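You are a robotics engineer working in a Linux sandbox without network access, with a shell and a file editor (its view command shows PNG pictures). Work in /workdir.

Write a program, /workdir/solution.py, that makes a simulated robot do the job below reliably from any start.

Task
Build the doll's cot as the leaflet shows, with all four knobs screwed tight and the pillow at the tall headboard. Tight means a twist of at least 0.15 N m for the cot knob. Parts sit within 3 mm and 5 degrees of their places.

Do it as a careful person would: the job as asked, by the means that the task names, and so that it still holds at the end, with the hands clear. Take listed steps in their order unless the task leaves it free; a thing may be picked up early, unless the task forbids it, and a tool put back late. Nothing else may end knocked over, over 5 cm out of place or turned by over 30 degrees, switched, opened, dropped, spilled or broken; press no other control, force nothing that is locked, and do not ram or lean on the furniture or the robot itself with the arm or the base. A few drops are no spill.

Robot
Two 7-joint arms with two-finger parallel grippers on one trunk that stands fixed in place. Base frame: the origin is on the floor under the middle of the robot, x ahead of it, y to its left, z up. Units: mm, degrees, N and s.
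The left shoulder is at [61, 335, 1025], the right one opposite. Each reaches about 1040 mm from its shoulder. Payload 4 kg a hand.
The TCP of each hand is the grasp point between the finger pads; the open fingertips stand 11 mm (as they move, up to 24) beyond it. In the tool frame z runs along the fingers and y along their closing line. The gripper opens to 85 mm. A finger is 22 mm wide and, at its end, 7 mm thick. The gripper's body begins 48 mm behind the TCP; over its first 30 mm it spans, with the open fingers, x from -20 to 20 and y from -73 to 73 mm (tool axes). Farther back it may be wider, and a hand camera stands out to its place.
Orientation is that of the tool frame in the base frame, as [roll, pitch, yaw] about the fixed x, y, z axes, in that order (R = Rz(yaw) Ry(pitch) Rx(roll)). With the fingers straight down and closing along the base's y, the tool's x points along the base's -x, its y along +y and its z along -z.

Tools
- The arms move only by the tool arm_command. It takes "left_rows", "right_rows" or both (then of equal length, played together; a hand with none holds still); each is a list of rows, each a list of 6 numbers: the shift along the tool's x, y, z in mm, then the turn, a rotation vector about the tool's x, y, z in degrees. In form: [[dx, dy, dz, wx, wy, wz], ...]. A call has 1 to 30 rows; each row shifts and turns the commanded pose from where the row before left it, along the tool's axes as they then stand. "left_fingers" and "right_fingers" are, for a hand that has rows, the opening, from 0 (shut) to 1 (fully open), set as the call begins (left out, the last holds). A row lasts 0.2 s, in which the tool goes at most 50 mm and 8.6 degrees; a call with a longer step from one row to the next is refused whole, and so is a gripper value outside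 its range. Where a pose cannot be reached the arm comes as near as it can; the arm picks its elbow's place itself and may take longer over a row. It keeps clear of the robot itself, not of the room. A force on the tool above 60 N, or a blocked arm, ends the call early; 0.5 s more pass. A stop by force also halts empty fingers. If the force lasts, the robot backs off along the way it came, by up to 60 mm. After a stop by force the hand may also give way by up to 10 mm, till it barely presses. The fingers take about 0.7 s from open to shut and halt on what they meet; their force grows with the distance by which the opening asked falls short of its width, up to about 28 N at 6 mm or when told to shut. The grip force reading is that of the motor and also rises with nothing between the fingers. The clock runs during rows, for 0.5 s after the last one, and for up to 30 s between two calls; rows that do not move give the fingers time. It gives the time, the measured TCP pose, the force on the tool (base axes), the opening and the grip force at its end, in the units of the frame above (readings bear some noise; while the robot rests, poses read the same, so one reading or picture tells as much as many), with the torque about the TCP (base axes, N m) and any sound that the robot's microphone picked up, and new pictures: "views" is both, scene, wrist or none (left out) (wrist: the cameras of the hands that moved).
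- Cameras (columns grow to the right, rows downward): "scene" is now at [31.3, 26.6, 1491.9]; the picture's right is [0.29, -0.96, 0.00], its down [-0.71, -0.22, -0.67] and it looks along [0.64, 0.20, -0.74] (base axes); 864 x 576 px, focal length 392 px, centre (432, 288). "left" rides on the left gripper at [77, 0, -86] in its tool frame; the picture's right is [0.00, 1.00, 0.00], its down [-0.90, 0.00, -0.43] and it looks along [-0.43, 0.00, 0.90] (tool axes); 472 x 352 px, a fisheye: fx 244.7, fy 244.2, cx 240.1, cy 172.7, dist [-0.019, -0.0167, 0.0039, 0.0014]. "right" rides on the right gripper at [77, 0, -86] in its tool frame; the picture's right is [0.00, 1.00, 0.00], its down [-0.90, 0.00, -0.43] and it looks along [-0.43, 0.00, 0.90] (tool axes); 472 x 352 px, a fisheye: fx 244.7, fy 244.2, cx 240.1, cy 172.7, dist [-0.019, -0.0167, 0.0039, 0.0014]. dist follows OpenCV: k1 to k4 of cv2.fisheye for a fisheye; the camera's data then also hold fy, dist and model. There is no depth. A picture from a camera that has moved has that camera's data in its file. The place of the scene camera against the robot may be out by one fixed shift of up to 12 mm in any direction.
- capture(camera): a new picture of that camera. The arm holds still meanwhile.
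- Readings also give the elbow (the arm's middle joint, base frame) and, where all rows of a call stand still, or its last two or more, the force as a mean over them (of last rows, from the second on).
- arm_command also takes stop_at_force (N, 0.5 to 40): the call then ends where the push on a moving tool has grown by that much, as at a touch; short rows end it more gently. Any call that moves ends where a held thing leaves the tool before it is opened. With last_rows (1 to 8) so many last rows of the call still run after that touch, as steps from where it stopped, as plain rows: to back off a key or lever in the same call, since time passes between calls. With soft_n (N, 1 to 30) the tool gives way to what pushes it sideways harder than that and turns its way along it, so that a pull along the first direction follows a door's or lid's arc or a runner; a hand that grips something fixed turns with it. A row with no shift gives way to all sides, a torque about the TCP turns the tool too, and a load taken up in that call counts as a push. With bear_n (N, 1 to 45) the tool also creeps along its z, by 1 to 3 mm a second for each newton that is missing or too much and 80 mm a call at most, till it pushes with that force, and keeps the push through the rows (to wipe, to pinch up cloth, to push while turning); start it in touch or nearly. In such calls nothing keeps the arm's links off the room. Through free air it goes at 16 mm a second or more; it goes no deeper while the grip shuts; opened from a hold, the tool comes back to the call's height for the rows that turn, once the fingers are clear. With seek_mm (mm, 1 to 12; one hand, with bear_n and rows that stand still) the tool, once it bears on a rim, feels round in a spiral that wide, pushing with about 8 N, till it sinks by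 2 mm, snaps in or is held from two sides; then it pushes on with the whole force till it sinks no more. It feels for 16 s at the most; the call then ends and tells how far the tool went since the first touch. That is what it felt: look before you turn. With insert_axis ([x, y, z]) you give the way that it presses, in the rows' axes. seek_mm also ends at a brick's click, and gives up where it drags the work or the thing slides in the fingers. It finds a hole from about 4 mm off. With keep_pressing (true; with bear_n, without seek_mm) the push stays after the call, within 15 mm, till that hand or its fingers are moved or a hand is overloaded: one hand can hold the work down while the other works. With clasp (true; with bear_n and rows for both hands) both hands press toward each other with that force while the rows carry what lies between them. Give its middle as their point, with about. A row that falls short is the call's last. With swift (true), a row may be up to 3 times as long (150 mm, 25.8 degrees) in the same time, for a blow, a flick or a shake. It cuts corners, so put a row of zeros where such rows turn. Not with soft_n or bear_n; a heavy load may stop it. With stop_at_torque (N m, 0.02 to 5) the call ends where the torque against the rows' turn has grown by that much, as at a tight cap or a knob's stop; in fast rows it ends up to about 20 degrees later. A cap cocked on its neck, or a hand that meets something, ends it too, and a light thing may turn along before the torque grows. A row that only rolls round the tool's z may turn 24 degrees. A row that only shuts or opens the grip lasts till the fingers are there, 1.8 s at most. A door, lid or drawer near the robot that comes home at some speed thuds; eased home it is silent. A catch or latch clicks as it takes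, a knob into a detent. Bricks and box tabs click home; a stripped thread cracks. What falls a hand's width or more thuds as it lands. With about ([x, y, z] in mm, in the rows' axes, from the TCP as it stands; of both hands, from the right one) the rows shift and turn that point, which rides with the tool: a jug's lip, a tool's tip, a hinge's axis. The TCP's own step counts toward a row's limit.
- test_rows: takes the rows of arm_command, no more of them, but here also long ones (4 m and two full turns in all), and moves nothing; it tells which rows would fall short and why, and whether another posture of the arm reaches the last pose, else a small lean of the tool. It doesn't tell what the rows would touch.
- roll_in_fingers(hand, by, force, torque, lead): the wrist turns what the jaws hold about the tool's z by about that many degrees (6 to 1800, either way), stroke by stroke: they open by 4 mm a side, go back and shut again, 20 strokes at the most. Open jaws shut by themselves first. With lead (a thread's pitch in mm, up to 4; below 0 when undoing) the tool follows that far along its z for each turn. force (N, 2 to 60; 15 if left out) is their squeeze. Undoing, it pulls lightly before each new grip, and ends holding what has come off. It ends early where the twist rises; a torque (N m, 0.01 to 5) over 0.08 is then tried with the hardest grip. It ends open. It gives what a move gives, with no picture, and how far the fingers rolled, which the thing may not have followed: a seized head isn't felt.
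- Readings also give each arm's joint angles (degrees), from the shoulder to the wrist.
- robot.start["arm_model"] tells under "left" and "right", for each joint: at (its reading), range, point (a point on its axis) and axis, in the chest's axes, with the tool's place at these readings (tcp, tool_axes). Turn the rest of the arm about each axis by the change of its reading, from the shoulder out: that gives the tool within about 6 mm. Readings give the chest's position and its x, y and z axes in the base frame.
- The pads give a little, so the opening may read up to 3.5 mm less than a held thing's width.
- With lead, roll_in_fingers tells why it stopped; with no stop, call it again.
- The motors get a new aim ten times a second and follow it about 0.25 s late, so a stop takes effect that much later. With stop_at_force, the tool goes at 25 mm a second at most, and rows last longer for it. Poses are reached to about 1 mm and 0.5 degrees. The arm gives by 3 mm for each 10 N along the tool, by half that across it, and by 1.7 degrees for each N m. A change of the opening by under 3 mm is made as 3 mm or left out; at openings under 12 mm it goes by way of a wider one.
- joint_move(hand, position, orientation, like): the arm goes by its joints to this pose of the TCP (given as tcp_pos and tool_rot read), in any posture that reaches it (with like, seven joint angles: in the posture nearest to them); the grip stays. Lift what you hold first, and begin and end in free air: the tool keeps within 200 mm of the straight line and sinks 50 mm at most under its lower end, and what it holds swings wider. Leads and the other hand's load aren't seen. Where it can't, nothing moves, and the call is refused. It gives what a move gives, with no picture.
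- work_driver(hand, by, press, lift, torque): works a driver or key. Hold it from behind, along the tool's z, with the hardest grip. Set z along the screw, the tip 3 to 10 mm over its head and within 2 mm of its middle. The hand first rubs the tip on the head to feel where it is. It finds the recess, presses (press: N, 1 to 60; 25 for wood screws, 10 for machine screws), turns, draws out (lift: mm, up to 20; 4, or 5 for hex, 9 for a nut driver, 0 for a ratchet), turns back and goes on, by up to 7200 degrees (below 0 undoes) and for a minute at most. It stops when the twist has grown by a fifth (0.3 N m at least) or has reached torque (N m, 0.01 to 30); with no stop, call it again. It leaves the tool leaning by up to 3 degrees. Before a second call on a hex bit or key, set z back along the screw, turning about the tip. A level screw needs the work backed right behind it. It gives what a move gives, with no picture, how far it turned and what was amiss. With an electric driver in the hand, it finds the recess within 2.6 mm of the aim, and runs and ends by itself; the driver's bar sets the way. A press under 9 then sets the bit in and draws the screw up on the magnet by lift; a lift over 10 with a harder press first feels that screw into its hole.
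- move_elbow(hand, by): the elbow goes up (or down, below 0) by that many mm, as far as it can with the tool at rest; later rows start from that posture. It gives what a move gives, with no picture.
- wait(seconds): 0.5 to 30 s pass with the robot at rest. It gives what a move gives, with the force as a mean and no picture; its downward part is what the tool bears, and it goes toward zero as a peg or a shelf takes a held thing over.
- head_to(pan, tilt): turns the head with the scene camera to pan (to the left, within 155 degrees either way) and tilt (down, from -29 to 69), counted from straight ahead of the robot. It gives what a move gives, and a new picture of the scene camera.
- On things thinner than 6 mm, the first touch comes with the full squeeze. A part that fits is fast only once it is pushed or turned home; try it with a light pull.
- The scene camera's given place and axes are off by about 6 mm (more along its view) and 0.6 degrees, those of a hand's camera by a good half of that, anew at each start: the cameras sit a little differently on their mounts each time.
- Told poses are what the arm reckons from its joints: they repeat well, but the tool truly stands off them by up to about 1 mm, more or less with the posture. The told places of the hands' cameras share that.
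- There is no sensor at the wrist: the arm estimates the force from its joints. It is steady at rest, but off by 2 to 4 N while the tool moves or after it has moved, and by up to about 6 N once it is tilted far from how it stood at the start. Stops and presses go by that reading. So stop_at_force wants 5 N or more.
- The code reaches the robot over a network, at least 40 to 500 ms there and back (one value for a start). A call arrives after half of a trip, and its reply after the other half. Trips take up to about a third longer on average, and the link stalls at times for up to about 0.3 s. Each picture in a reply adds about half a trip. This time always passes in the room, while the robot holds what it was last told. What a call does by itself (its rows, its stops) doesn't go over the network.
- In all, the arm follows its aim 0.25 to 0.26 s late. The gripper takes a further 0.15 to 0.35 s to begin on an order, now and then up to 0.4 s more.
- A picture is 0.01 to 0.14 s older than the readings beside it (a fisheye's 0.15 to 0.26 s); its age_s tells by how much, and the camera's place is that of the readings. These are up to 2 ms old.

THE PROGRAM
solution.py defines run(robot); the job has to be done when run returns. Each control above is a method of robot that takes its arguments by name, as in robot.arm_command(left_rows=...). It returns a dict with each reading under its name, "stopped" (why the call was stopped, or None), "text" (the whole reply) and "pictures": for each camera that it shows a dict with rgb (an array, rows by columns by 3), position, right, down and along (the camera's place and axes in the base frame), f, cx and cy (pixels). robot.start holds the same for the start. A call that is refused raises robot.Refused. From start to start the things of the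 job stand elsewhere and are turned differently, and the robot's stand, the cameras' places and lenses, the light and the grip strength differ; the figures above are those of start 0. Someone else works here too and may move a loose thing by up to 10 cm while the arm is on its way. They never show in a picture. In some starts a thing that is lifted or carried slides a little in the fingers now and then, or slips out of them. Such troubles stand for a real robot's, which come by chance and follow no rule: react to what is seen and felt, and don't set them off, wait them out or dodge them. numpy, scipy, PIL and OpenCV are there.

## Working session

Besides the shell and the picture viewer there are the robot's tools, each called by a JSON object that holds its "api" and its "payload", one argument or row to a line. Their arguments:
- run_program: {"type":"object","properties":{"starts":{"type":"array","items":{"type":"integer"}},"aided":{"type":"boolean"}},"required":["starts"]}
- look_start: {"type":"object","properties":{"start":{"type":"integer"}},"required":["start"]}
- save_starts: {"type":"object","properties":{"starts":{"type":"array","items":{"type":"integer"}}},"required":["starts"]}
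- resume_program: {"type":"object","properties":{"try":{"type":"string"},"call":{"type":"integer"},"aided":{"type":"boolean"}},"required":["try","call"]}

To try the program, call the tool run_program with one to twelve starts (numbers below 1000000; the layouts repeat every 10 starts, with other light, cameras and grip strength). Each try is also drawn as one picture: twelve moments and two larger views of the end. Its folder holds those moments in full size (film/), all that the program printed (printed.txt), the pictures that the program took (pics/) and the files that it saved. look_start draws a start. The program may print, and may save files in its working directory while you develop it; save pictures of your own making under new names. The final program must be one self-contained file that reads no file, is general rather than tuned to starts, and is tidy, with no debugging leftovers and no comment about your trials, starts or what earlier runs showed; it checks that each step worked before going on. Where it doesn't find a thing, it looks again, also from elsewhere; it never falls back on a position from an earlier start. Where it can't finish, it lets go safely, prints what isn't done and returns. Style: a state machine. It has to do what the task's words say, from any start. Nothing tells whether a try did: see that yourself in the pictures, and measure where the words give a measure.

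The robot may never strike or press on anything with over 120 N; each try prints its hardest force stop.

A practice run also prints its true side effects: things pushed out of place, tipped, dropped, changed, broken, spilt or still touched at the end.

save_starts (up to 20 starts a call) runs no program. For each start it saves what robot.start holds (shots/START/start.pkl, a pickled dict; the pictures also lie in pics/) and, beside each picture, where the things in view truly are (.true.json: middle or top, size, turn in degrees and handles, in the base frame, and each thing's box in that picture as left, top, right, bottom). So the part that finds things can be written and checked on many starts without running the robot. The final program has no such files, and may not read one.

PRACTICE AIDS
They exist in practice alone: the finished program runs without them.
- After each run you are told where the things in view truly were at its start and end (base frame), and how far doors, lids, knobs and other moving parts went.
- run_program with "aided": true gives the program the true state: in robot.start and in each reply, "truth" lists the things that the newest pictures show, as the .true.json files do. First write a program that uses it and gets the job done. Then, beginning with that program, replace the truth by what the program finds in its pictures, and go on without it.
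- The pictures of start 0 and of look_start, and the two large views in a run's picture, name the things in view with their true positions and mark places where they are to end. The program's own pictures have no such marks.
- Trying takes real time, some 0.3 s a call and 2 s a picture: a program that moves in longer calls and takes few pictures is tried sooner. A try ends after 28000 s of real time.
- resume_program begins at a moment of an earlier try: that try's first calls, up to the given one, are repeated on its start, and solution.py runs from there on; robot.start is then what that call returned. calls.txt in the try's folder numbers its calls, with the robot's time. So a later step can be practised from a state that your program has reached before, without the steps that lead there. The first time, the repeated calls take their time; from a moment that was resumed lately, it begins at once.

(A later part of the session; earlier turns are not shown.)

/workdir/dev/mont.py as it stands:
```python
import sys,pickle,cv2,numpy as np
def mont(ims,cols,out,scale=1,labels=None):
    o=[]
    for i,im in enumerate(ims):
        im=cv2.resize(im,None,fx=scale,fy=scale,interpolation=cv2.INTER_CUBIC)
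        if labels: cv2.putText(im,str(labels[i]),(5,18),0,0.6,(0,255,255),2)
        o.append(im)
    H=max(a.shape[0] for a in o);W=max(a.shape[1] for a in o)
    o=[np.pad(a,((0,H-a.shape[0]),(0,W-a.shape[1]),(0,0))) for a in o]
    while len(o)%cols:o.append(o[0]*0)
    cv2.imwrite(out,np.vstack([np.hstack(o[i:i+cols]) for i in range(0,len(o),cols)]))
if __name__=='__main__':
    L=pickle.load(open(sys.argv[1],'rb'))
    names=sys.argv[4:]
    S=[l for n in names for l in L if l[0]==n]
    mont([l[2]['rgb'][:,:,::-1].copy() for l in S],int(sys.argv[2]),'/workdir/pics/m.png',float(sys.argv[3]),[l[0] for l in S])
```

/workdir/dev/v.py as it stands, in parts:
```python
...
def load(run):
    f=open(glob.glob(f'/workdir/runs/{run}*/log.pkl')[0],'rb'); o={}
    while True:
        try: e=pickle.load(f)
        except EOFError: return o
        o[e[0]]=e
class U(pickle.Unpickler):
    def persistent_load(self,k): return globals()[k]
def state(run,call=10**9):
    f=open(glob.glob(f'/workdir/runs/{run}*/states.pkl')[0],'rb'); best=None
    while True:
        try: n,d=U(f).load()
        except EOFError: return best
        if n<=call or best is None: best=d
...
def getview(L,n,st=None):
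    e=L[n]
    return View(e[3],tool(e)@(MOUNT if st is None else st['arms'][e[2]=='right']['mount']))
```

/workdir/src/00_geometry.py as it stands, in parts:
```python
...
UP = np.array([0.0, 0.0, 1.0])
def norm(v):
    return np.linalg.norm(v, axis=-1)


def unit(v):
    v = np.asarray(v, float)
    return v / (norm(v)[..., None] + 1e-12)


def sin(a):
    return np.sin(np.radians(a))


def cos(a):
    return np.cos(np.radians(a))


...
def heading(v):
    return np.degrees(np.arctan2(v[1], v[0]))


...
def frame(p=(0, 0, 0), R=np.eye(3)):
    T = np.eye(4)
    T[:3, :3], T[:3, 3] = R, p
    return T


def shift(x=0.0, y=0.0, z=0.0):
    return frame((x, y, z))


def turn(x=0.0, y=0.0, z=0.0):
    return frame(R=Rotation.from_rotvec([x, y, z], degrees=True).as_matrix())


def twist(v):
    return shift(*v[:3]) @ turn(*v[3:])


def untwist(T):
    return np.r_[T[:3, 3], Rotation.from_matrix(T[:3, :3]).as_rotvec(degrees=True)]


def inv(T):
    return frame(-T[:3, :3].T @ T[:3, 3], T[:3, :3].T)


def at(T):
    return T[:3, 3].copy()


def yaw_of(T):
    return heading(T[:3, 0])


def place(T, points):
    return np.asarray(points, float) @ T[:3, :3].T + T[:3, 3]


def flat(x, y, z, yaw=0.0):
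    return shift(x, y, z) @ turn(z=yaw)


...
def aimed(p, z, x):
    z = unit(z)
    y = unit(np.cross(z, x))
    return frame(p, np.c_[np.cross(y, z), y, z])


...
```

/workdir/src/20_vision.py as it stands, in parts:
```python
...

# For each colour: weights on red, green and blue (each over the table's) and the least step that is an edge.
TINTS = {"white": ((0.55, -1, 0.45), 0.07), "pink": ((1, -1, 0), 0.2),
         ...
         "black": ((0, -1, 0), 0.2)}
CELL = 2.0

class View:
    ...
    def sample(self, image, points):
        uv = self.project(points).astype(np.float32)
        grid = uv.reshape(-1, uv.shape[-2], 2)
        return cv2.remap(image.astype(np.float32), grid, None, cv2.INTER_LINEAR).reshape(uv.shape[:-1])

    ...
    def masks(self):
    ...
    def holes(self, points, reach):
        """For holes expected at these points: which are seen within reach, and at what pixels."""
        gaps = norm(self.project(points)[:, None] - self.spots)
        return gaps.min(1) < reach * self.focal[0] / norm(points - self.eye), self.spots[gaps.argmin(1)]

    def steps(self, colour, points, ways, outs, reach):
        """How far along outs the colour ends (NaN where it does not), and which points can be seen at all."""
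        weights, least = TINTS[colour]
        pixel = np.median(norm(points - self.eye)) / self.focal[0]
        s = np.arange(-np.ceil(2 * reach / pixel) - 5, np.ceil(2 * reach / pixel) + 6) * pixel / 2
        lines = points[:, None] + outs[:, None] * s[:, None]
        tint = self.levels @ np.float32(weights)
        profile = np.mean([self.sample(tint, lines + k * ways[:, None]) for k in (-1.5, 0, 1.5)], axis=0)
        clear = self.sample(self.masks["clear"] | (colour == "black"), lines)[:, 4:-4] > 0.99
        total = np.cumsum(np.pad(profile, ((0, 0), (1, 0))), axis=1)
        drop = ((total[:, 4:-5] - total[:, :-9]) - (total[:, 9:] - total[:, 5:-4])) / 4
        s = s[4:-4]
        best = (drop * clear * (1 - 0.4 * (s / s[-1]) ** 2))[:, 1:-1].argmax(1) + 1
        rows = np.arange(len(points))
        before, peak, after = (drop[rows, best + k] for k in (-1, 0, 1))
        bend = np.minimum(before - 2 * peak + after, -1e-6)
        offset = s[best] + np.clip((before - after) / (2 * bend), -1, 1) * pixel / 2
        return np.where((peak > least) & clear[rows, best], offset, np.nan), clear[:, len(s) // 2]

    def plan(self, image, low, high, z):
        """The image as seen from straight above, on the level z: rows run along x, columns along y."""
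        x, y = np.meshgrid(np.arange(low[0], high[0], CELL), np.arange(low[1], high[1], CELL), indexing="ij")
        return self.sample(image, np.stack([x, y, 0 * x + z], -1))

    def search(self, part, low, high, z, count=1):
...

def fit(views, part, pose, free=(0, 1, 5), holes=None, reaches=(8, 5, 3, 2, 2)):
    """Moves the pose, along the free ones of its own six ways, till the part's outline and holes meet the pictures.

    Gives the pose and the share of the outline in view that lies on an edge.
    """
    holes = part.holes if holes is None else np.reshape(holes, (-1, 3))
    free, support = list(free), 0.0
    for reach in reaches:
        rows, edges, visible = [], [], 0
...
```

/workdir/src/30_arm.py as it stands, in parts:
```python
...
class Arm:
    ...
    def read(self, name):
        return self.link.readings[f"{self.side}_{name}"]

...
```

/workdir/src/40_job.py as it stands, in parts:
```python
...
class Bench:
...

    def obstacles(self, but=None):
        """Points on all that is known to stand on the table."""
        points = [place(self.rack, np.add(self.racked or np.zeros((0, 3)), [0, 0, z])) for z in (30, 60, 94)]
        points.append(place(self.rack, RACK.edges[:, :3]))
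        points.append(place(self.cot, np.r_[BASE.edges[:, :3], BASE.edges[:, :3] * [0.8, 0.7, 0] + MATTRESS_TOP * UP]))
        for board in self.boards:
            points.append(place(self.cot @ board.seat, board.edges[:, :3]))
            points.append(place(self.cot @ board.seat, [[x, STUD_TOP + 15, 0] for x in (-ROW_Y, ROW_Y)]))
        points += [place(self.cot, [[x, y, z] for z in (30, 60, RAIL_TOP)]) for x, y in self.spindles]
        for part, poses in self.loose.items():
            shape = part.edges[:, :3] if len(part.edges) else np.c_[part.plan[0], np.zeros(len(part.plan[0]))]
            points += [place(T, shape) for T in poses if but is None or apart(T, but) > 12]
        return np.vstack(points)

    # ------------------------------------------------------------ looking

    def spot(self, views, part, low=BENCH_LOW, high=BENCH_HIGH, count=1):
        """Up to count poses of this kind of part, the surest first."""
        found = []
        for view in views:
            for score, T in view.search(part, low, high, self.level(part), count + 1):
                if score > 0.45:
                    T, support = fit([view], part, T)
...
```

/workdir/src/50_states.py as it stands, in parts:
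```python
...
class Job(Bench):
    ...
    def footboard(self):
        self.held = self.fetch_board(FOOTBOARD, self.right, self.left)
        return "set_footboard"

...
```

View /workdir/pics/m.png

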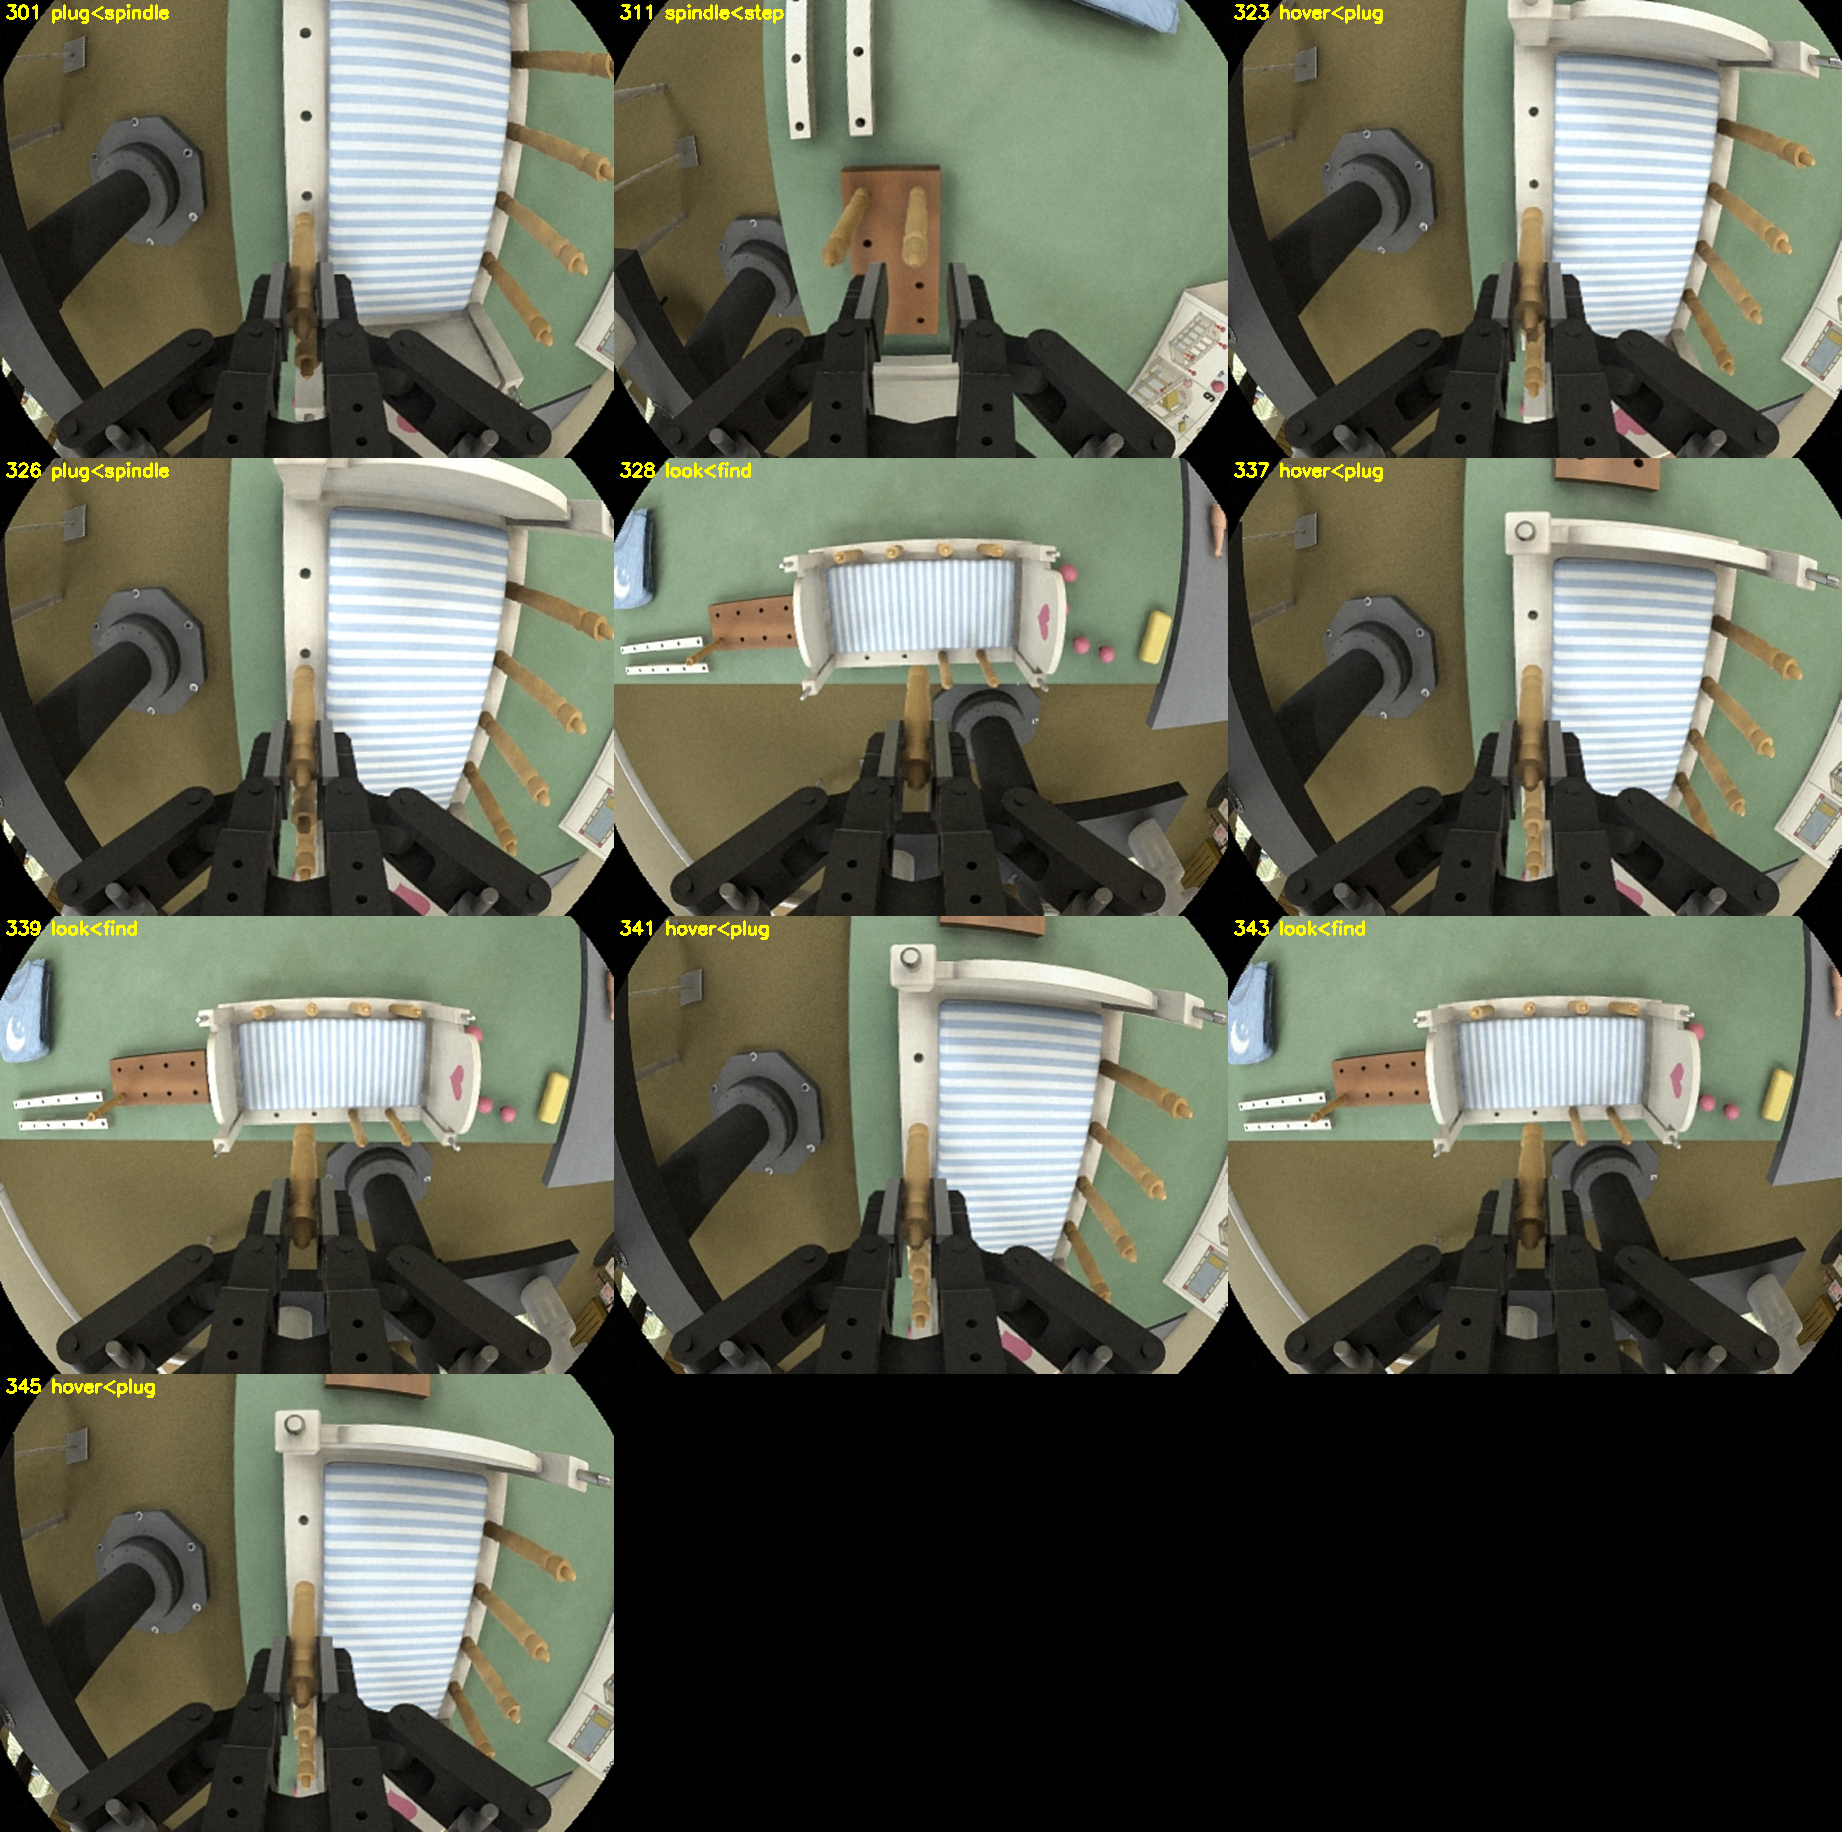

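```bash
cd /workdir && mkdir -p old && cp -r src old/src_a && cat > src/10_parts.py <<'E'


# ---------------------------------------------------------------- the kit's parts

POST_X, ROW_Y = 122.0, 66.0            # the base's corner holes, from its middle
SPINDLE_X = (-72.0, -24.0, 24.0, 72.0)
ALONG_ROW = (-POST_X,) + SPINDLE_X + (POST_X,)
PLATE_TOP = 31.5                       # over the table
MATTRESS_TOP = 16.5                    # this and the next three: over the plate
POST_TOP = 85.0
STUD_TOP = 109.0
RAIL_TOP = 100.0
DOWEL, PIN = 11.0, 9.0                 # the pegs of a board and of a spindle
BALL, BALL_UP = 12.0, 15.0             # a knob's radius, and its middle over its foot
PILLOW_X = -82.0


def along(a, b, pitch):
    a, b = np.asarray(a, float), np.asarray(b, float)
    n = max(1, round(norm(b - a) / pitch))
    return a + (np.arange(n)[:, None] + 0.5) / n * (b - a)


def edge(a, b, face, other, pitch):
    """Rows of a point on the edge, its direction and the normals of the two faces that meet there."""
    return [[*p, *unit(np.subtract(b, a)), *face, *other] for p in along(a, b, pitch)]


def oblong(x, y, cx=0.0, cy=0.0):
    return np.array([[-x, -y], [x, -y], [x, y], [-x, y]]) + [cx, cy]


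def circle(radius, corners=8):
    a = np.arange(corners) * 360 / corners
    return radius * np.c_[cos(a), sin(a)]


class Solid:
    """A convex prism over a polygon that runs anticlockwise."""

    def __init__(self, colour, polygon, low, high, pitch=6.0):
        self.colour, self.polygon = colour, polygon
        ends = np.roll(polygon, -1, 0)
        outs = unit(np.cross(np.c_[ends - polygon, np.zeros(len(ends))], UP))
        self.normals = np.r_[outs, [UP, -UP]]
        self.limits = np.r_[(outs[:, :2] * polygon).sum(1), high, -low]
        rows = []
        for a, b, out, before in zip(polygon, ends, outs, np.roll(outs, 1, 0)):
            rows += edge([*a, low], [*b, low], out, -UP, pitch) + edge([*a, high], [*b, high], out, UP, pitch)
            rows += edge([*a, low], [*a, high], out, before, pitch)
        self.edges = np.reshape(rows, (-1, 4, 3))

    def moved(self, T):
        other = copy(self)
        other.normals, other.edges = self.normals @ T[:3, :3].T, self.edges @ T[:3, :3].T
        other.limits = self.limits + other.normals @ at(T)
        other.edges[:, 0] += at(T)
        return other


def first_hit(solids, eye, points):
    """Where the ray from eye through each point first meets a solid: 1 is at the point, inf is nowhere."""
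    first = np.full(len(points), np.inf)
    for solid in solids:
        slope = (points - eye) @ solid.normals.T + 1e-9
        t = (solid.limits - solid.normals @ eye) / slope
        enter, leave = np.where(slope < 0, t, -np.inf).max(1), np.where(slope > 0, t, np.inf).min(1)
        first = np.where((enter < leave) & (enter > 0), np.minimum(first, enter), first)
    return first


class Part:
    """A kind of part: its colour, solids and holes, and how high its frame lies when it lies on the table."""

    def __init__(self, name, colour, solids, height, holes=(), period=180):
        self.name, self.colour, self.solids, self.height, self.period = name, colour, solids, height, period
        self.holes = np.array(holes, float).reshape(-1, 3)
        self.plan = [solid.polygon for solid in solids if solid.colour == colour]

    def placed(self, T):
        return [solid.moved(T) for solid in self.solids]

    def outline(self, eye):
        """Points of the outline as seen from eye, with its direction and its outward normal there."""
        p, way, face, other = np.vstack([s.edges for s in self.solids if s.colour == self.colour]).swapaxes(0, 1)
        sight = unit(eye - p)
        out = unit(np.cross(way, sight))
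        out *= np.sign((out * (face + other)).sum(1))[:, None]
        rim = ((face * sight).sum(1) > 0) != ((other * sight).sum(1) > 0)
        p, way, out = p[rim], way[rim], out[rim]
        free = np.isinf(first_hit(self.solids, eye, p + 0.7 * out)) & np.isinf(first_hit(self.solids, eye, p + 3 * out))
        free &= first_hit([s for s in self.solids if s.colour != self.colour], eye, p - 2 * out) > 1
        return p[free], way[free], out[free]


class Ball(Part):
    def outline(self, eye):
        F = aimed((0, 0, 0), eye, (1, 0.3, 0.2))
        out = place(F, np.c_[circle(1, 24), np.zeros(24)])
        return out * BALL / np.sqrt(1 - (BALL / norm(eye)) ** 2), np.cross(F[:3, 2], out) / 2, out


class Cushion(Part):
    def outline(self, eye):
        p, way, out = super().outline(eye)
        straight = (np.abs(p[:, 0]) < 33) | (np.abs(p[:, 1]) < 12)
        return p[straight], way[straight], out[straight]


class Board(Part):
    """Its frame: x across, y up the posts from their feet, z out of the face that is to look inward."""

    def __init__(self, name, end, shoulder, spring, top):
        a = np.arange(0, 181, 12.0)
        crown = np.r_[[[50, shoulder - 1]], np.c_[50 * cos(a), spring + (top - spring) * sin(a)], [[-50, shoulder - 1]]]
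        solids = [Solid("white", crown, -4, 4), Solid("white", oblong(58, shoulder / 2 - 6, 0, shoulder / 2 + 6), -4, 4)]
        for x in (-ROW_Y, ROW_Y):
            solids += [Solid("white", oblong(8, POST_TOP / 2, x, POST_TOP / 2), -8, 8, 4.0),
                       Solid("wood", oblong(4, DOWEL / 2, x, -DOWEL / 2), -4, 4),
                       Solid("steel", oblong(2.5, 12, x, STUD_TOP - 12), -2.5, 2.5)]
        super().__init__(name, "white", solids, 8.0, period=360)
        self.end, self.top = end, top
        self.seat = aimed((end * POST_X, 0, 0), (-end, 0, 0), (0, -end, 0))


class Spindle(Part):
    """Its frame lies in the under side of the lower collar, whose near rim is what is seen of it in the hand."""

    def outline(self, eye):
        a = heading(eye) + np.arange(-75, 76, 12.5)
        radial, way = np.c_[cos(a), sin(a), 0 * a], np.c_[-sin(a), cos(a), 0 * a]
        p = 5.8 * radial + 0.3 * UP
        out = unit(np.cross(way, eye - p))
        return p, way / 4, out * np.sign((out * radial).sum(1))[:, None]


class Pads(Part):
    """The two edges of each wide open pad that stand out darkest, in the tool's frame."""

    def outline(self, eye):
        rows = []
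        for y in (-42.55, 42.55):
            rows += edge([-10.6, y, -14], [-10.6, y, 8], [-1, 0, 0], [0, 0, 0], 2.0)
            rows += edge([-8, y, 10.6], [7, y, 10.6], [0, 0, 1], [0, 0, 0], 2.0)
        p, way, face, _ = np.split(np.array(rows), 4, axis=1)
        out = unit(np.cross(way, eye - p))
        return p, way / 2, out * np.sign((out * face).sum(1))[:, None]


# The base's frame lies on its plate, with x toward the footboard.
BASE = Part("base", "white", [Solid("white", oblong(134, 78), -14, 0), Solid("blue", oblong(107, 53), 0, MATTRESS_TOP - 1)],
            PLATE_TOP, [(x, y, 0) for y in (-ROW_Y, ROW_Y) for x in ALONG_ROW])
RAIL = Part("rail", "white", [Solid("white", oblong(131, 8), -7.5, 7.5)], 7.5, [(x, 0, 7.5) for x in ALONG_ROW])
FOOTBOARD = Board("footboard", 1, 63.0, 63.0, 85.5)
HEADBOARD = Board("headboard", -1, 80.0, 103.0, 126.0)
SPINDLE = Spindle("spindle", "wood", [Solid("wood", circle(6.2), 0, POST_TOP, 12.0), Solid("wood", circle(3, 4), -PIN, POST_TOP + PIN, 12.0)], 6.0)
RACK = Part("rack", "brown", [Solid("brown", oblong(78, 36), -16, 0)], 16.0)
RACK_HOLES = [(x, y, 0) for x in (-60, -20, 20, 60) for y in (-20, 20)]
PILLOW = Cushion("pillow", "yellow", [Solid("yellow", oblong(42, 21), -6, 6, 4.0)], 11.0)
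KNOB = Ball("knob", "pink", [Solid("pink", circle(BALL, 12), -BALL, BALL)], BALL_UP, period=1)
PADS = Pads("pads", "black", [], 0.0)
E
python - <<'E'
p='/workdir/src/20_vision.py'; s=open(p).read()
a=s.index('# For each colour'); b=s.index('CELL = 2.0')
s=s[:a]+'''# For each colour: weights on red, green and blue (each over the table's) and the least step in hue that is an edge.
TINTS = {"white": ((0.55, -1, 0.45), 0.06), "pink": ((1, -1, 0), 0.2), "yellow": ((1, 0, -1), 0.15),
         "brown": ((1, -1, 0), 0.15), "wood": ((1, 0, -1), 0.15), "black": ((0, -1, 0), 0.2)}
'''+s[b:]
a=s.index('    def steps('); b=s.index('    def plan(')
s=s[:a]+'''    def steps(self, colour, points, ways, outs, reach):
        """How far along outs the colour ends (NaN where it does not), and which points can be seen at all.

        The step in hue, which shading leaves alone, picks the edge; the step in tint places it exactly.
        """
        weights, least = TINTS[colour]
        pixel = np.median(norm(points - self.eye)) / self.focal[0]
        s = np.arange(-np.ceil(2 * reach / pixel) - 5, np.ceil(2 * reach / pixel) + 6) * pixel / 2
        lines = points[:, None] + outs[:, None] * s[:, None]
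        clear = self.sample(self.masks["clear"] | (colour == "black"), lines)[:, 4:-4] > 0.99
        levels = np.mean([self.sample(self.levels, lines + k * ways[:, None]) for k in (-1.5, 0, 1.5)], axis=0)
        tint = levels @ weights
        hue = tint if colour == "black" else tint / np.maximum(levels.mean(2), 0.3)
        total = np.cumsum(np.pad([hue, tint], ((0, 0), (0, 0), (1, 0))), axis=2)
        hue, tint = ((total[..., 4:-5] - total[..., :-9]) - (total[..., 9:] - total[..., 5:-4])) / 4
        s, rows = s[4:-4], np.arange(len(points))
        rough = (hue * clear * (1 - 0.4 * (s / s[-1]) ** 2)).argmax(1)
        best = np.where(np.abs(np.arange(len(s)) - rough[:, None]) < 3, tint, -9)[:, 1:-1].argmax(1) + 1
        before, peak, after = (tint[rows, best + k] for k in (-1, 0, 1))
        bend = np.minimum(before - 2 * peak + after, -1e-6)
        offset = s[best] + np.clip((before - after) / (2 * bend), -1, 1) * pixel / 2
        return np.where((hue[rows, rough] > least) & clear[rows, best], offset, np.nan), clear[:, len(s) // 2]

'''+s[b:]
s=s.replace("return cv2.remap(image.astype(np.float32), grid, None, cv2.INTER_LINEAR).reshape(uv.shape[:-1])","return cv2.remap(image.astype(np.float32), grid, None, cv2.INTER_LINEAR).reshape(uv.shape[:-1] + image.shape[2:])")
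a=s.index('def fit(')
s=s[:a]+'''def fit(views, part, pose, free=(0, 1, 5), around=(), reaches=(8, 5, 3, 2, 2)):
    """Moves the pose, along the free ones of its own six ways, till the part's outline and holes meet the pictures.

    around are other solids, which may hide it. Gives the pose and the share of the outline in view that lies on an edge.
    """
    free, support = list(free), 0.0
    alike = [solid for solid in around if solid.colour in (part.colour, "blue" if part.colour == "white" else None)]
    for reach in reaches:
        rows, visible = [np.zeros((0, 8))], 0
        for view in views:
            R, eye = pose[:3, :3], place(inv(pose), view.eye)
            p, way, out = part.outline(eye)
            shown = np.isinf(first_hit(alike, view.eye, place(pose, p + 3 * out)))
            for side in (-2, 2):
                shown &= first_hit(around, view.eye, place(pose, p + side * out)) > 0.98
            if shown.any():
                p, way, out = p[shown], way[shown], out[shown]
                gap, clear = view.steps(part.colour, place(pose, p), way @ R.T, out @ R.T, reach)
                visible += clear.sum()
                rows.append(np.c_[p, out, gap, 0.3 + 0.4 * norm(p - eye) / view.focal[0]][~np.isnan(gap)])
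            if len(part.holes):
                seen, spots = view.holes(place(pose, part.holes), reach)
                for hole, ray in zip(part.holes[seen], view.ray(spots[seen]) @ R):
                    rows.append([[*hole, *a, a @ (eye - hole), 0.25] for a in aimed(hole, ray, (1, 0.3, 0.2))[:3, :2].T])
                    visible += 2
        rows = np.vstack(rows)
        if len(rows) < 8:
            return pose, 0.0
        p, out, gap, noise = rows[:, :3], rows[:, 3:6], rows[:, 6], rows[:, 7]
        A = np.c_[out, np.radians(np.cross(p, out))][:, free]
        step = np.zeros(6)
        for spread in (reach, reach / 2, 1, 1):
            miss = (gap - A @ step[free]) / noise
            weight = 1 / noise ** 2 / (1 + (miss / max(spread, 1)) ** 2)
            step[free] = np.linalg.solve(A.T * weight @ A + 0.01 * np.eye(len(free)), A.T * weight @ gap)
        pose = pose @ twist(step)
        support = (np.abs(gap - A @ step[free]) < 0.5 + 2 * noise).sum() / max(visible, 12)
    return pose, support
'''
open(p,'w').write(s)

p='/workdir/src/40_job.py'; s=open(p).read()
a=s.index('    def obstacles('); b=s.index('    # ------------------------------------------------------------ looking')
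s=s[:a]+'''    def built(self):
        """The cot as far as it is built."""
        solids, taken = list(BASE.solids), list(self.spindles)
        for board in self.boards:
            solids += board.placed(board.seat)
            taken += [(board.end * POST_X, y) for y in (-ROW_Y, ROW_Y)]
        for x, y in self.spindles:
            solids += SPINDLE.placed(shift(x, y))
        for y in self.rails:
            solids += RAIL.placed(shift(0, y, RAIL_TOP - RAIL.height))
        for x, y in self.knobs:
            solids += KNOB.placed(shift(x, y, RAIL_TOP + BALL_UP))
        cot = Part("cot", "white", solids, PLATE_TOP, [hole for hole in BASE.holes if tuple(hole[:2]) not in taken])
        cot.plan = BASE.plan
        return cot

    def scene(self, but=None):
        """The solids of all that is known to be on the table, but for the thing at that pose."""
        things = [(part, T) for part, poses in self.loose.items() for T in poses]
        if self.rack is not None:
            things += [(RACK, self.rack)] + [(SPINDLE, self.rack @ shift(*hole)) for hole in self.racked]
        if self.cot is not None:
            things.append((self.built(), self.cot))
        return [solid for part, T in things if T is not but for solid in part.placed(T)]

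'''+s[b:]
open(p,'w').write(s)
E
cat > dev/t15.py <<'E'
exec(open('/workdir/dev/v.py').read())
import time
run=sys.argv[1]; L=load(run)
class R: start={}
out=[]
for n,e in L.items():
    if not any(k in e[1] for k in ('hover','plug','spindle')) or 'find' in e[1]: continue
    st=state(run,n); j=Job(R); j.__dict__.update({k:v for k,v in st.items() if k not in('arms',)})
    v=getview(L,n,st)
    tb=[t for t in e[5] if t['name']=='cot base']
    if not tb: continue
    tb=tb[0]; yaw=tb['yaw']+180*round((yaw_of(j.cot)-tb['yaw'])/180)
    T0=flat(tb['centre'][0],tb['centre'][1],j.cot[2,3],yaw)
    if e[1].startswith('view<spindle'):
        T,s=fit([v],RACK,flat(600,505,j.rack[2,3],90)@shift(2,-2),around=j.scene(j.rack)); print(n,'rack',at(T)[:2]-[600,505],round(yaw_of(T),2),round(s,2)); continue
    t=time.time(); cot=j.built()
    T,s=fit([v],cot,T0@shift(3,-3)@turn(z=1),around=j.scene(j.cot))
    cot.holes=np.zeros((0,3)); T2,s2=fit([v],cot,T0@shift(3,-3)@turn(z=1),around=j.scene(j.cot))
    print(n,e[1][5:22],e[2][0],at(T)[:2],round(yaw_of(T),2),'err',untwist(inv(T0)@T)[[0,1,5]],round(s,2),'noholes',untwist(inv(T)@T2)[[0,1,5]],round(s2,2),round(time.time()-t,2))
E
sed -i 's/COLLAR/SPINDLE/' src/50_states.py
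sed -i 's/^    def persistent_load(self,k): return globals()\[k\]/    def persistent_load(self,k): return globals()[k]/' dev/v.py
python dev/t15.py 012_start3
```

```text
97 hover<plug<set_bo l [779.95 238.95] -177.86 err [0.09 1.05 0.14] 0.68 noholes [-0.01 -0.03 -0.  ] 0.64 0.08
100 plug<set_board<se l [779.73 238.78] -177.85 err [0.31 1.21 0.15] 0.67 noholes [-0.14  0.01 -0.01] 0.62 0.07
111 hover<press_board l [780.2  238.47] -177.84 err [-0.15  1.54  0.16] 1.0 noholes [ 0.03  0.06 -0.05] 1.0 0.1
118 hover<bring_near< l [779.79 238.65] -177.82 err [0.25 1.34 0.18] 0.84 noholes [-0.01  0.06 -0.05] 0.83 0.09
130 hover<press_board l [620.82 263.19] 91.92 err [-0.8   0.21 -0.08] 0.95 noholes [-0.01 -0.06  0.1 ] 0.94 0.09
154 hover<plug<set_bo r [621.31 263.96] 92.13 err [-0.05 -0.31  0.13] 0.63 noholes [-5.4  -0.08  0.17] 0.63 0.08
158 plug<set_board<se r [620.89 263.85] 92.08 err [-0.15  0.11  0.08] 0.64 noholes [-2.17 -0.06  0.14] 0.68 0.08
170 hover<press_board r [620.91 263.31] 92.05 err [-0.68  0.11  0.05] 0.98 noholes [ 0.22  0.04 -0.02] 0.98 0.11
179 rack [ 0.16 -0.84] 89.85 0.98
191 hover<plug<spindl l [620.99 262.73] 92.15 err [-1.27  0.06  0.15] 0.87 noholes [-0.77 -0.04 -0.16] 0.85 0.12
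194 plug<spindle<step l [621.12 262.74] 92.15 err [-1.26 -0.08  0.15] 0.84 noholes [-0.55 -0.03 -0.07] 0.84 0.12
204 rack [ 0.17 -0.88] 89.93 1.0
213 hover<plug<spindl l [620.91 263.03] 91.99 err [-0.97  0.13 -0.01] 0.77 noholes [-0.2  -0.05  0.04] 0.78 0.12
216 plug<spindle<step l [621.1  262.98] 92.0 err [-1.02 -0.06  0.  ] 0.81 noholes [-1.12 -0.01 -0.02] 0.79 0.12
226 rack [ 0.01 -0.9 ] 89.86 0.97
234 hover<plug<spindl l [620.81 263.15] 91.84 err [-0.85  0.22 -0.16] 0.82 noholes [-0.04 -0.   -0.03] 0.81 0.12
237 plug<spindle<step l [620.5  262.77] 91.79 err [-1.21  0.54 -0.21] 0.84 noholes [-0.12  0.07 -0.09] 0.82 0.12
247 rack [ 0.11 -0.95] 89.93 1.0
254 hover<plug<spindl l [620.66 263.16] 91.71 err [-0.83  0.37 -0.29] 0.87 noholes [ 0.05  0.06 -0.09] 0.87 0.12
257 plug<spindle<step l [620.78 263.19] 91.83 err [-0.8   0.25 -0.17] 0.88 noholes [ 0.02  0.07 -0.06] 0.88 0.12
267 rack [ 0.05 -1.8 ] 89.93 0.98
275 hover<plug<spindl l [620.99 263.  ] 91.89 err [-1.    0.04 -0.11] 0.93 noholes [-0.06  0.02  0.02] 0.92 0.13
278 plug<spindle<step l [620.92 263.23] 91.89 err [-0.77  0.11 -0.11] 0.93 noholes [-0.02  0.01  0.01] 0.92 0.13
288 rack [ 0.19 -1.93] 89.94 0.96
297 hover<plug<spindl l [620.64 262.96] 91.93 err [-1.02  0.4  -0.07] 0.92 noholes [-0.15  0.02  0.04] 0.92 0.13
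301 plug<spindle<step l [621.11 263.13] 92.0 err [-0.88 -0.08  0.  ] 0.92 noholes [-0.41 -0.03  0.07] 0.89 0.13
311 rack [ 0.15 -0.69] 89.92 0.95
323 hover<plug<spindl l [621.02 263.16] 91.92 err [-0.84  0.   -0.08] 0.95 noholes [-0.03 -0.01  0.01] 0.94 0.13
326 plug<spindle<step l [621.06 262.97] 91.95 err [-1.03 -0.02 -0.05] 0.92 noholes [ 0.08 -0.02 -0.02] 0.93 0.13
337 hover<plug<spindl l [620.94 263.2 ] 91.92 err [-0.79  0.08 -0.08] 0.89 noholes [ 0.01  0.02 -0.01] 0.89 0.12
341 hover<plug<spindl l [621.01 263.17] 91.9 err [-0.83  0.02 -0.1 ] 0.91 noholes [ 0.01  0.01 -0.01] 0.91 0.13
345 hover<plug<spindl l [620.87 263.29] 91.85 err [-0.71  0.16 -0.15] 0.92 noholes [ 0.01  0.01 -0.01] 0.91 0.13
349 hover<plug<spindl l [620.7 263.3] 91.86 err [-0.69  0.32 -0.14] 0.9 noholes [ 0.01 -0.    0.  ] 0.9 0.13
```

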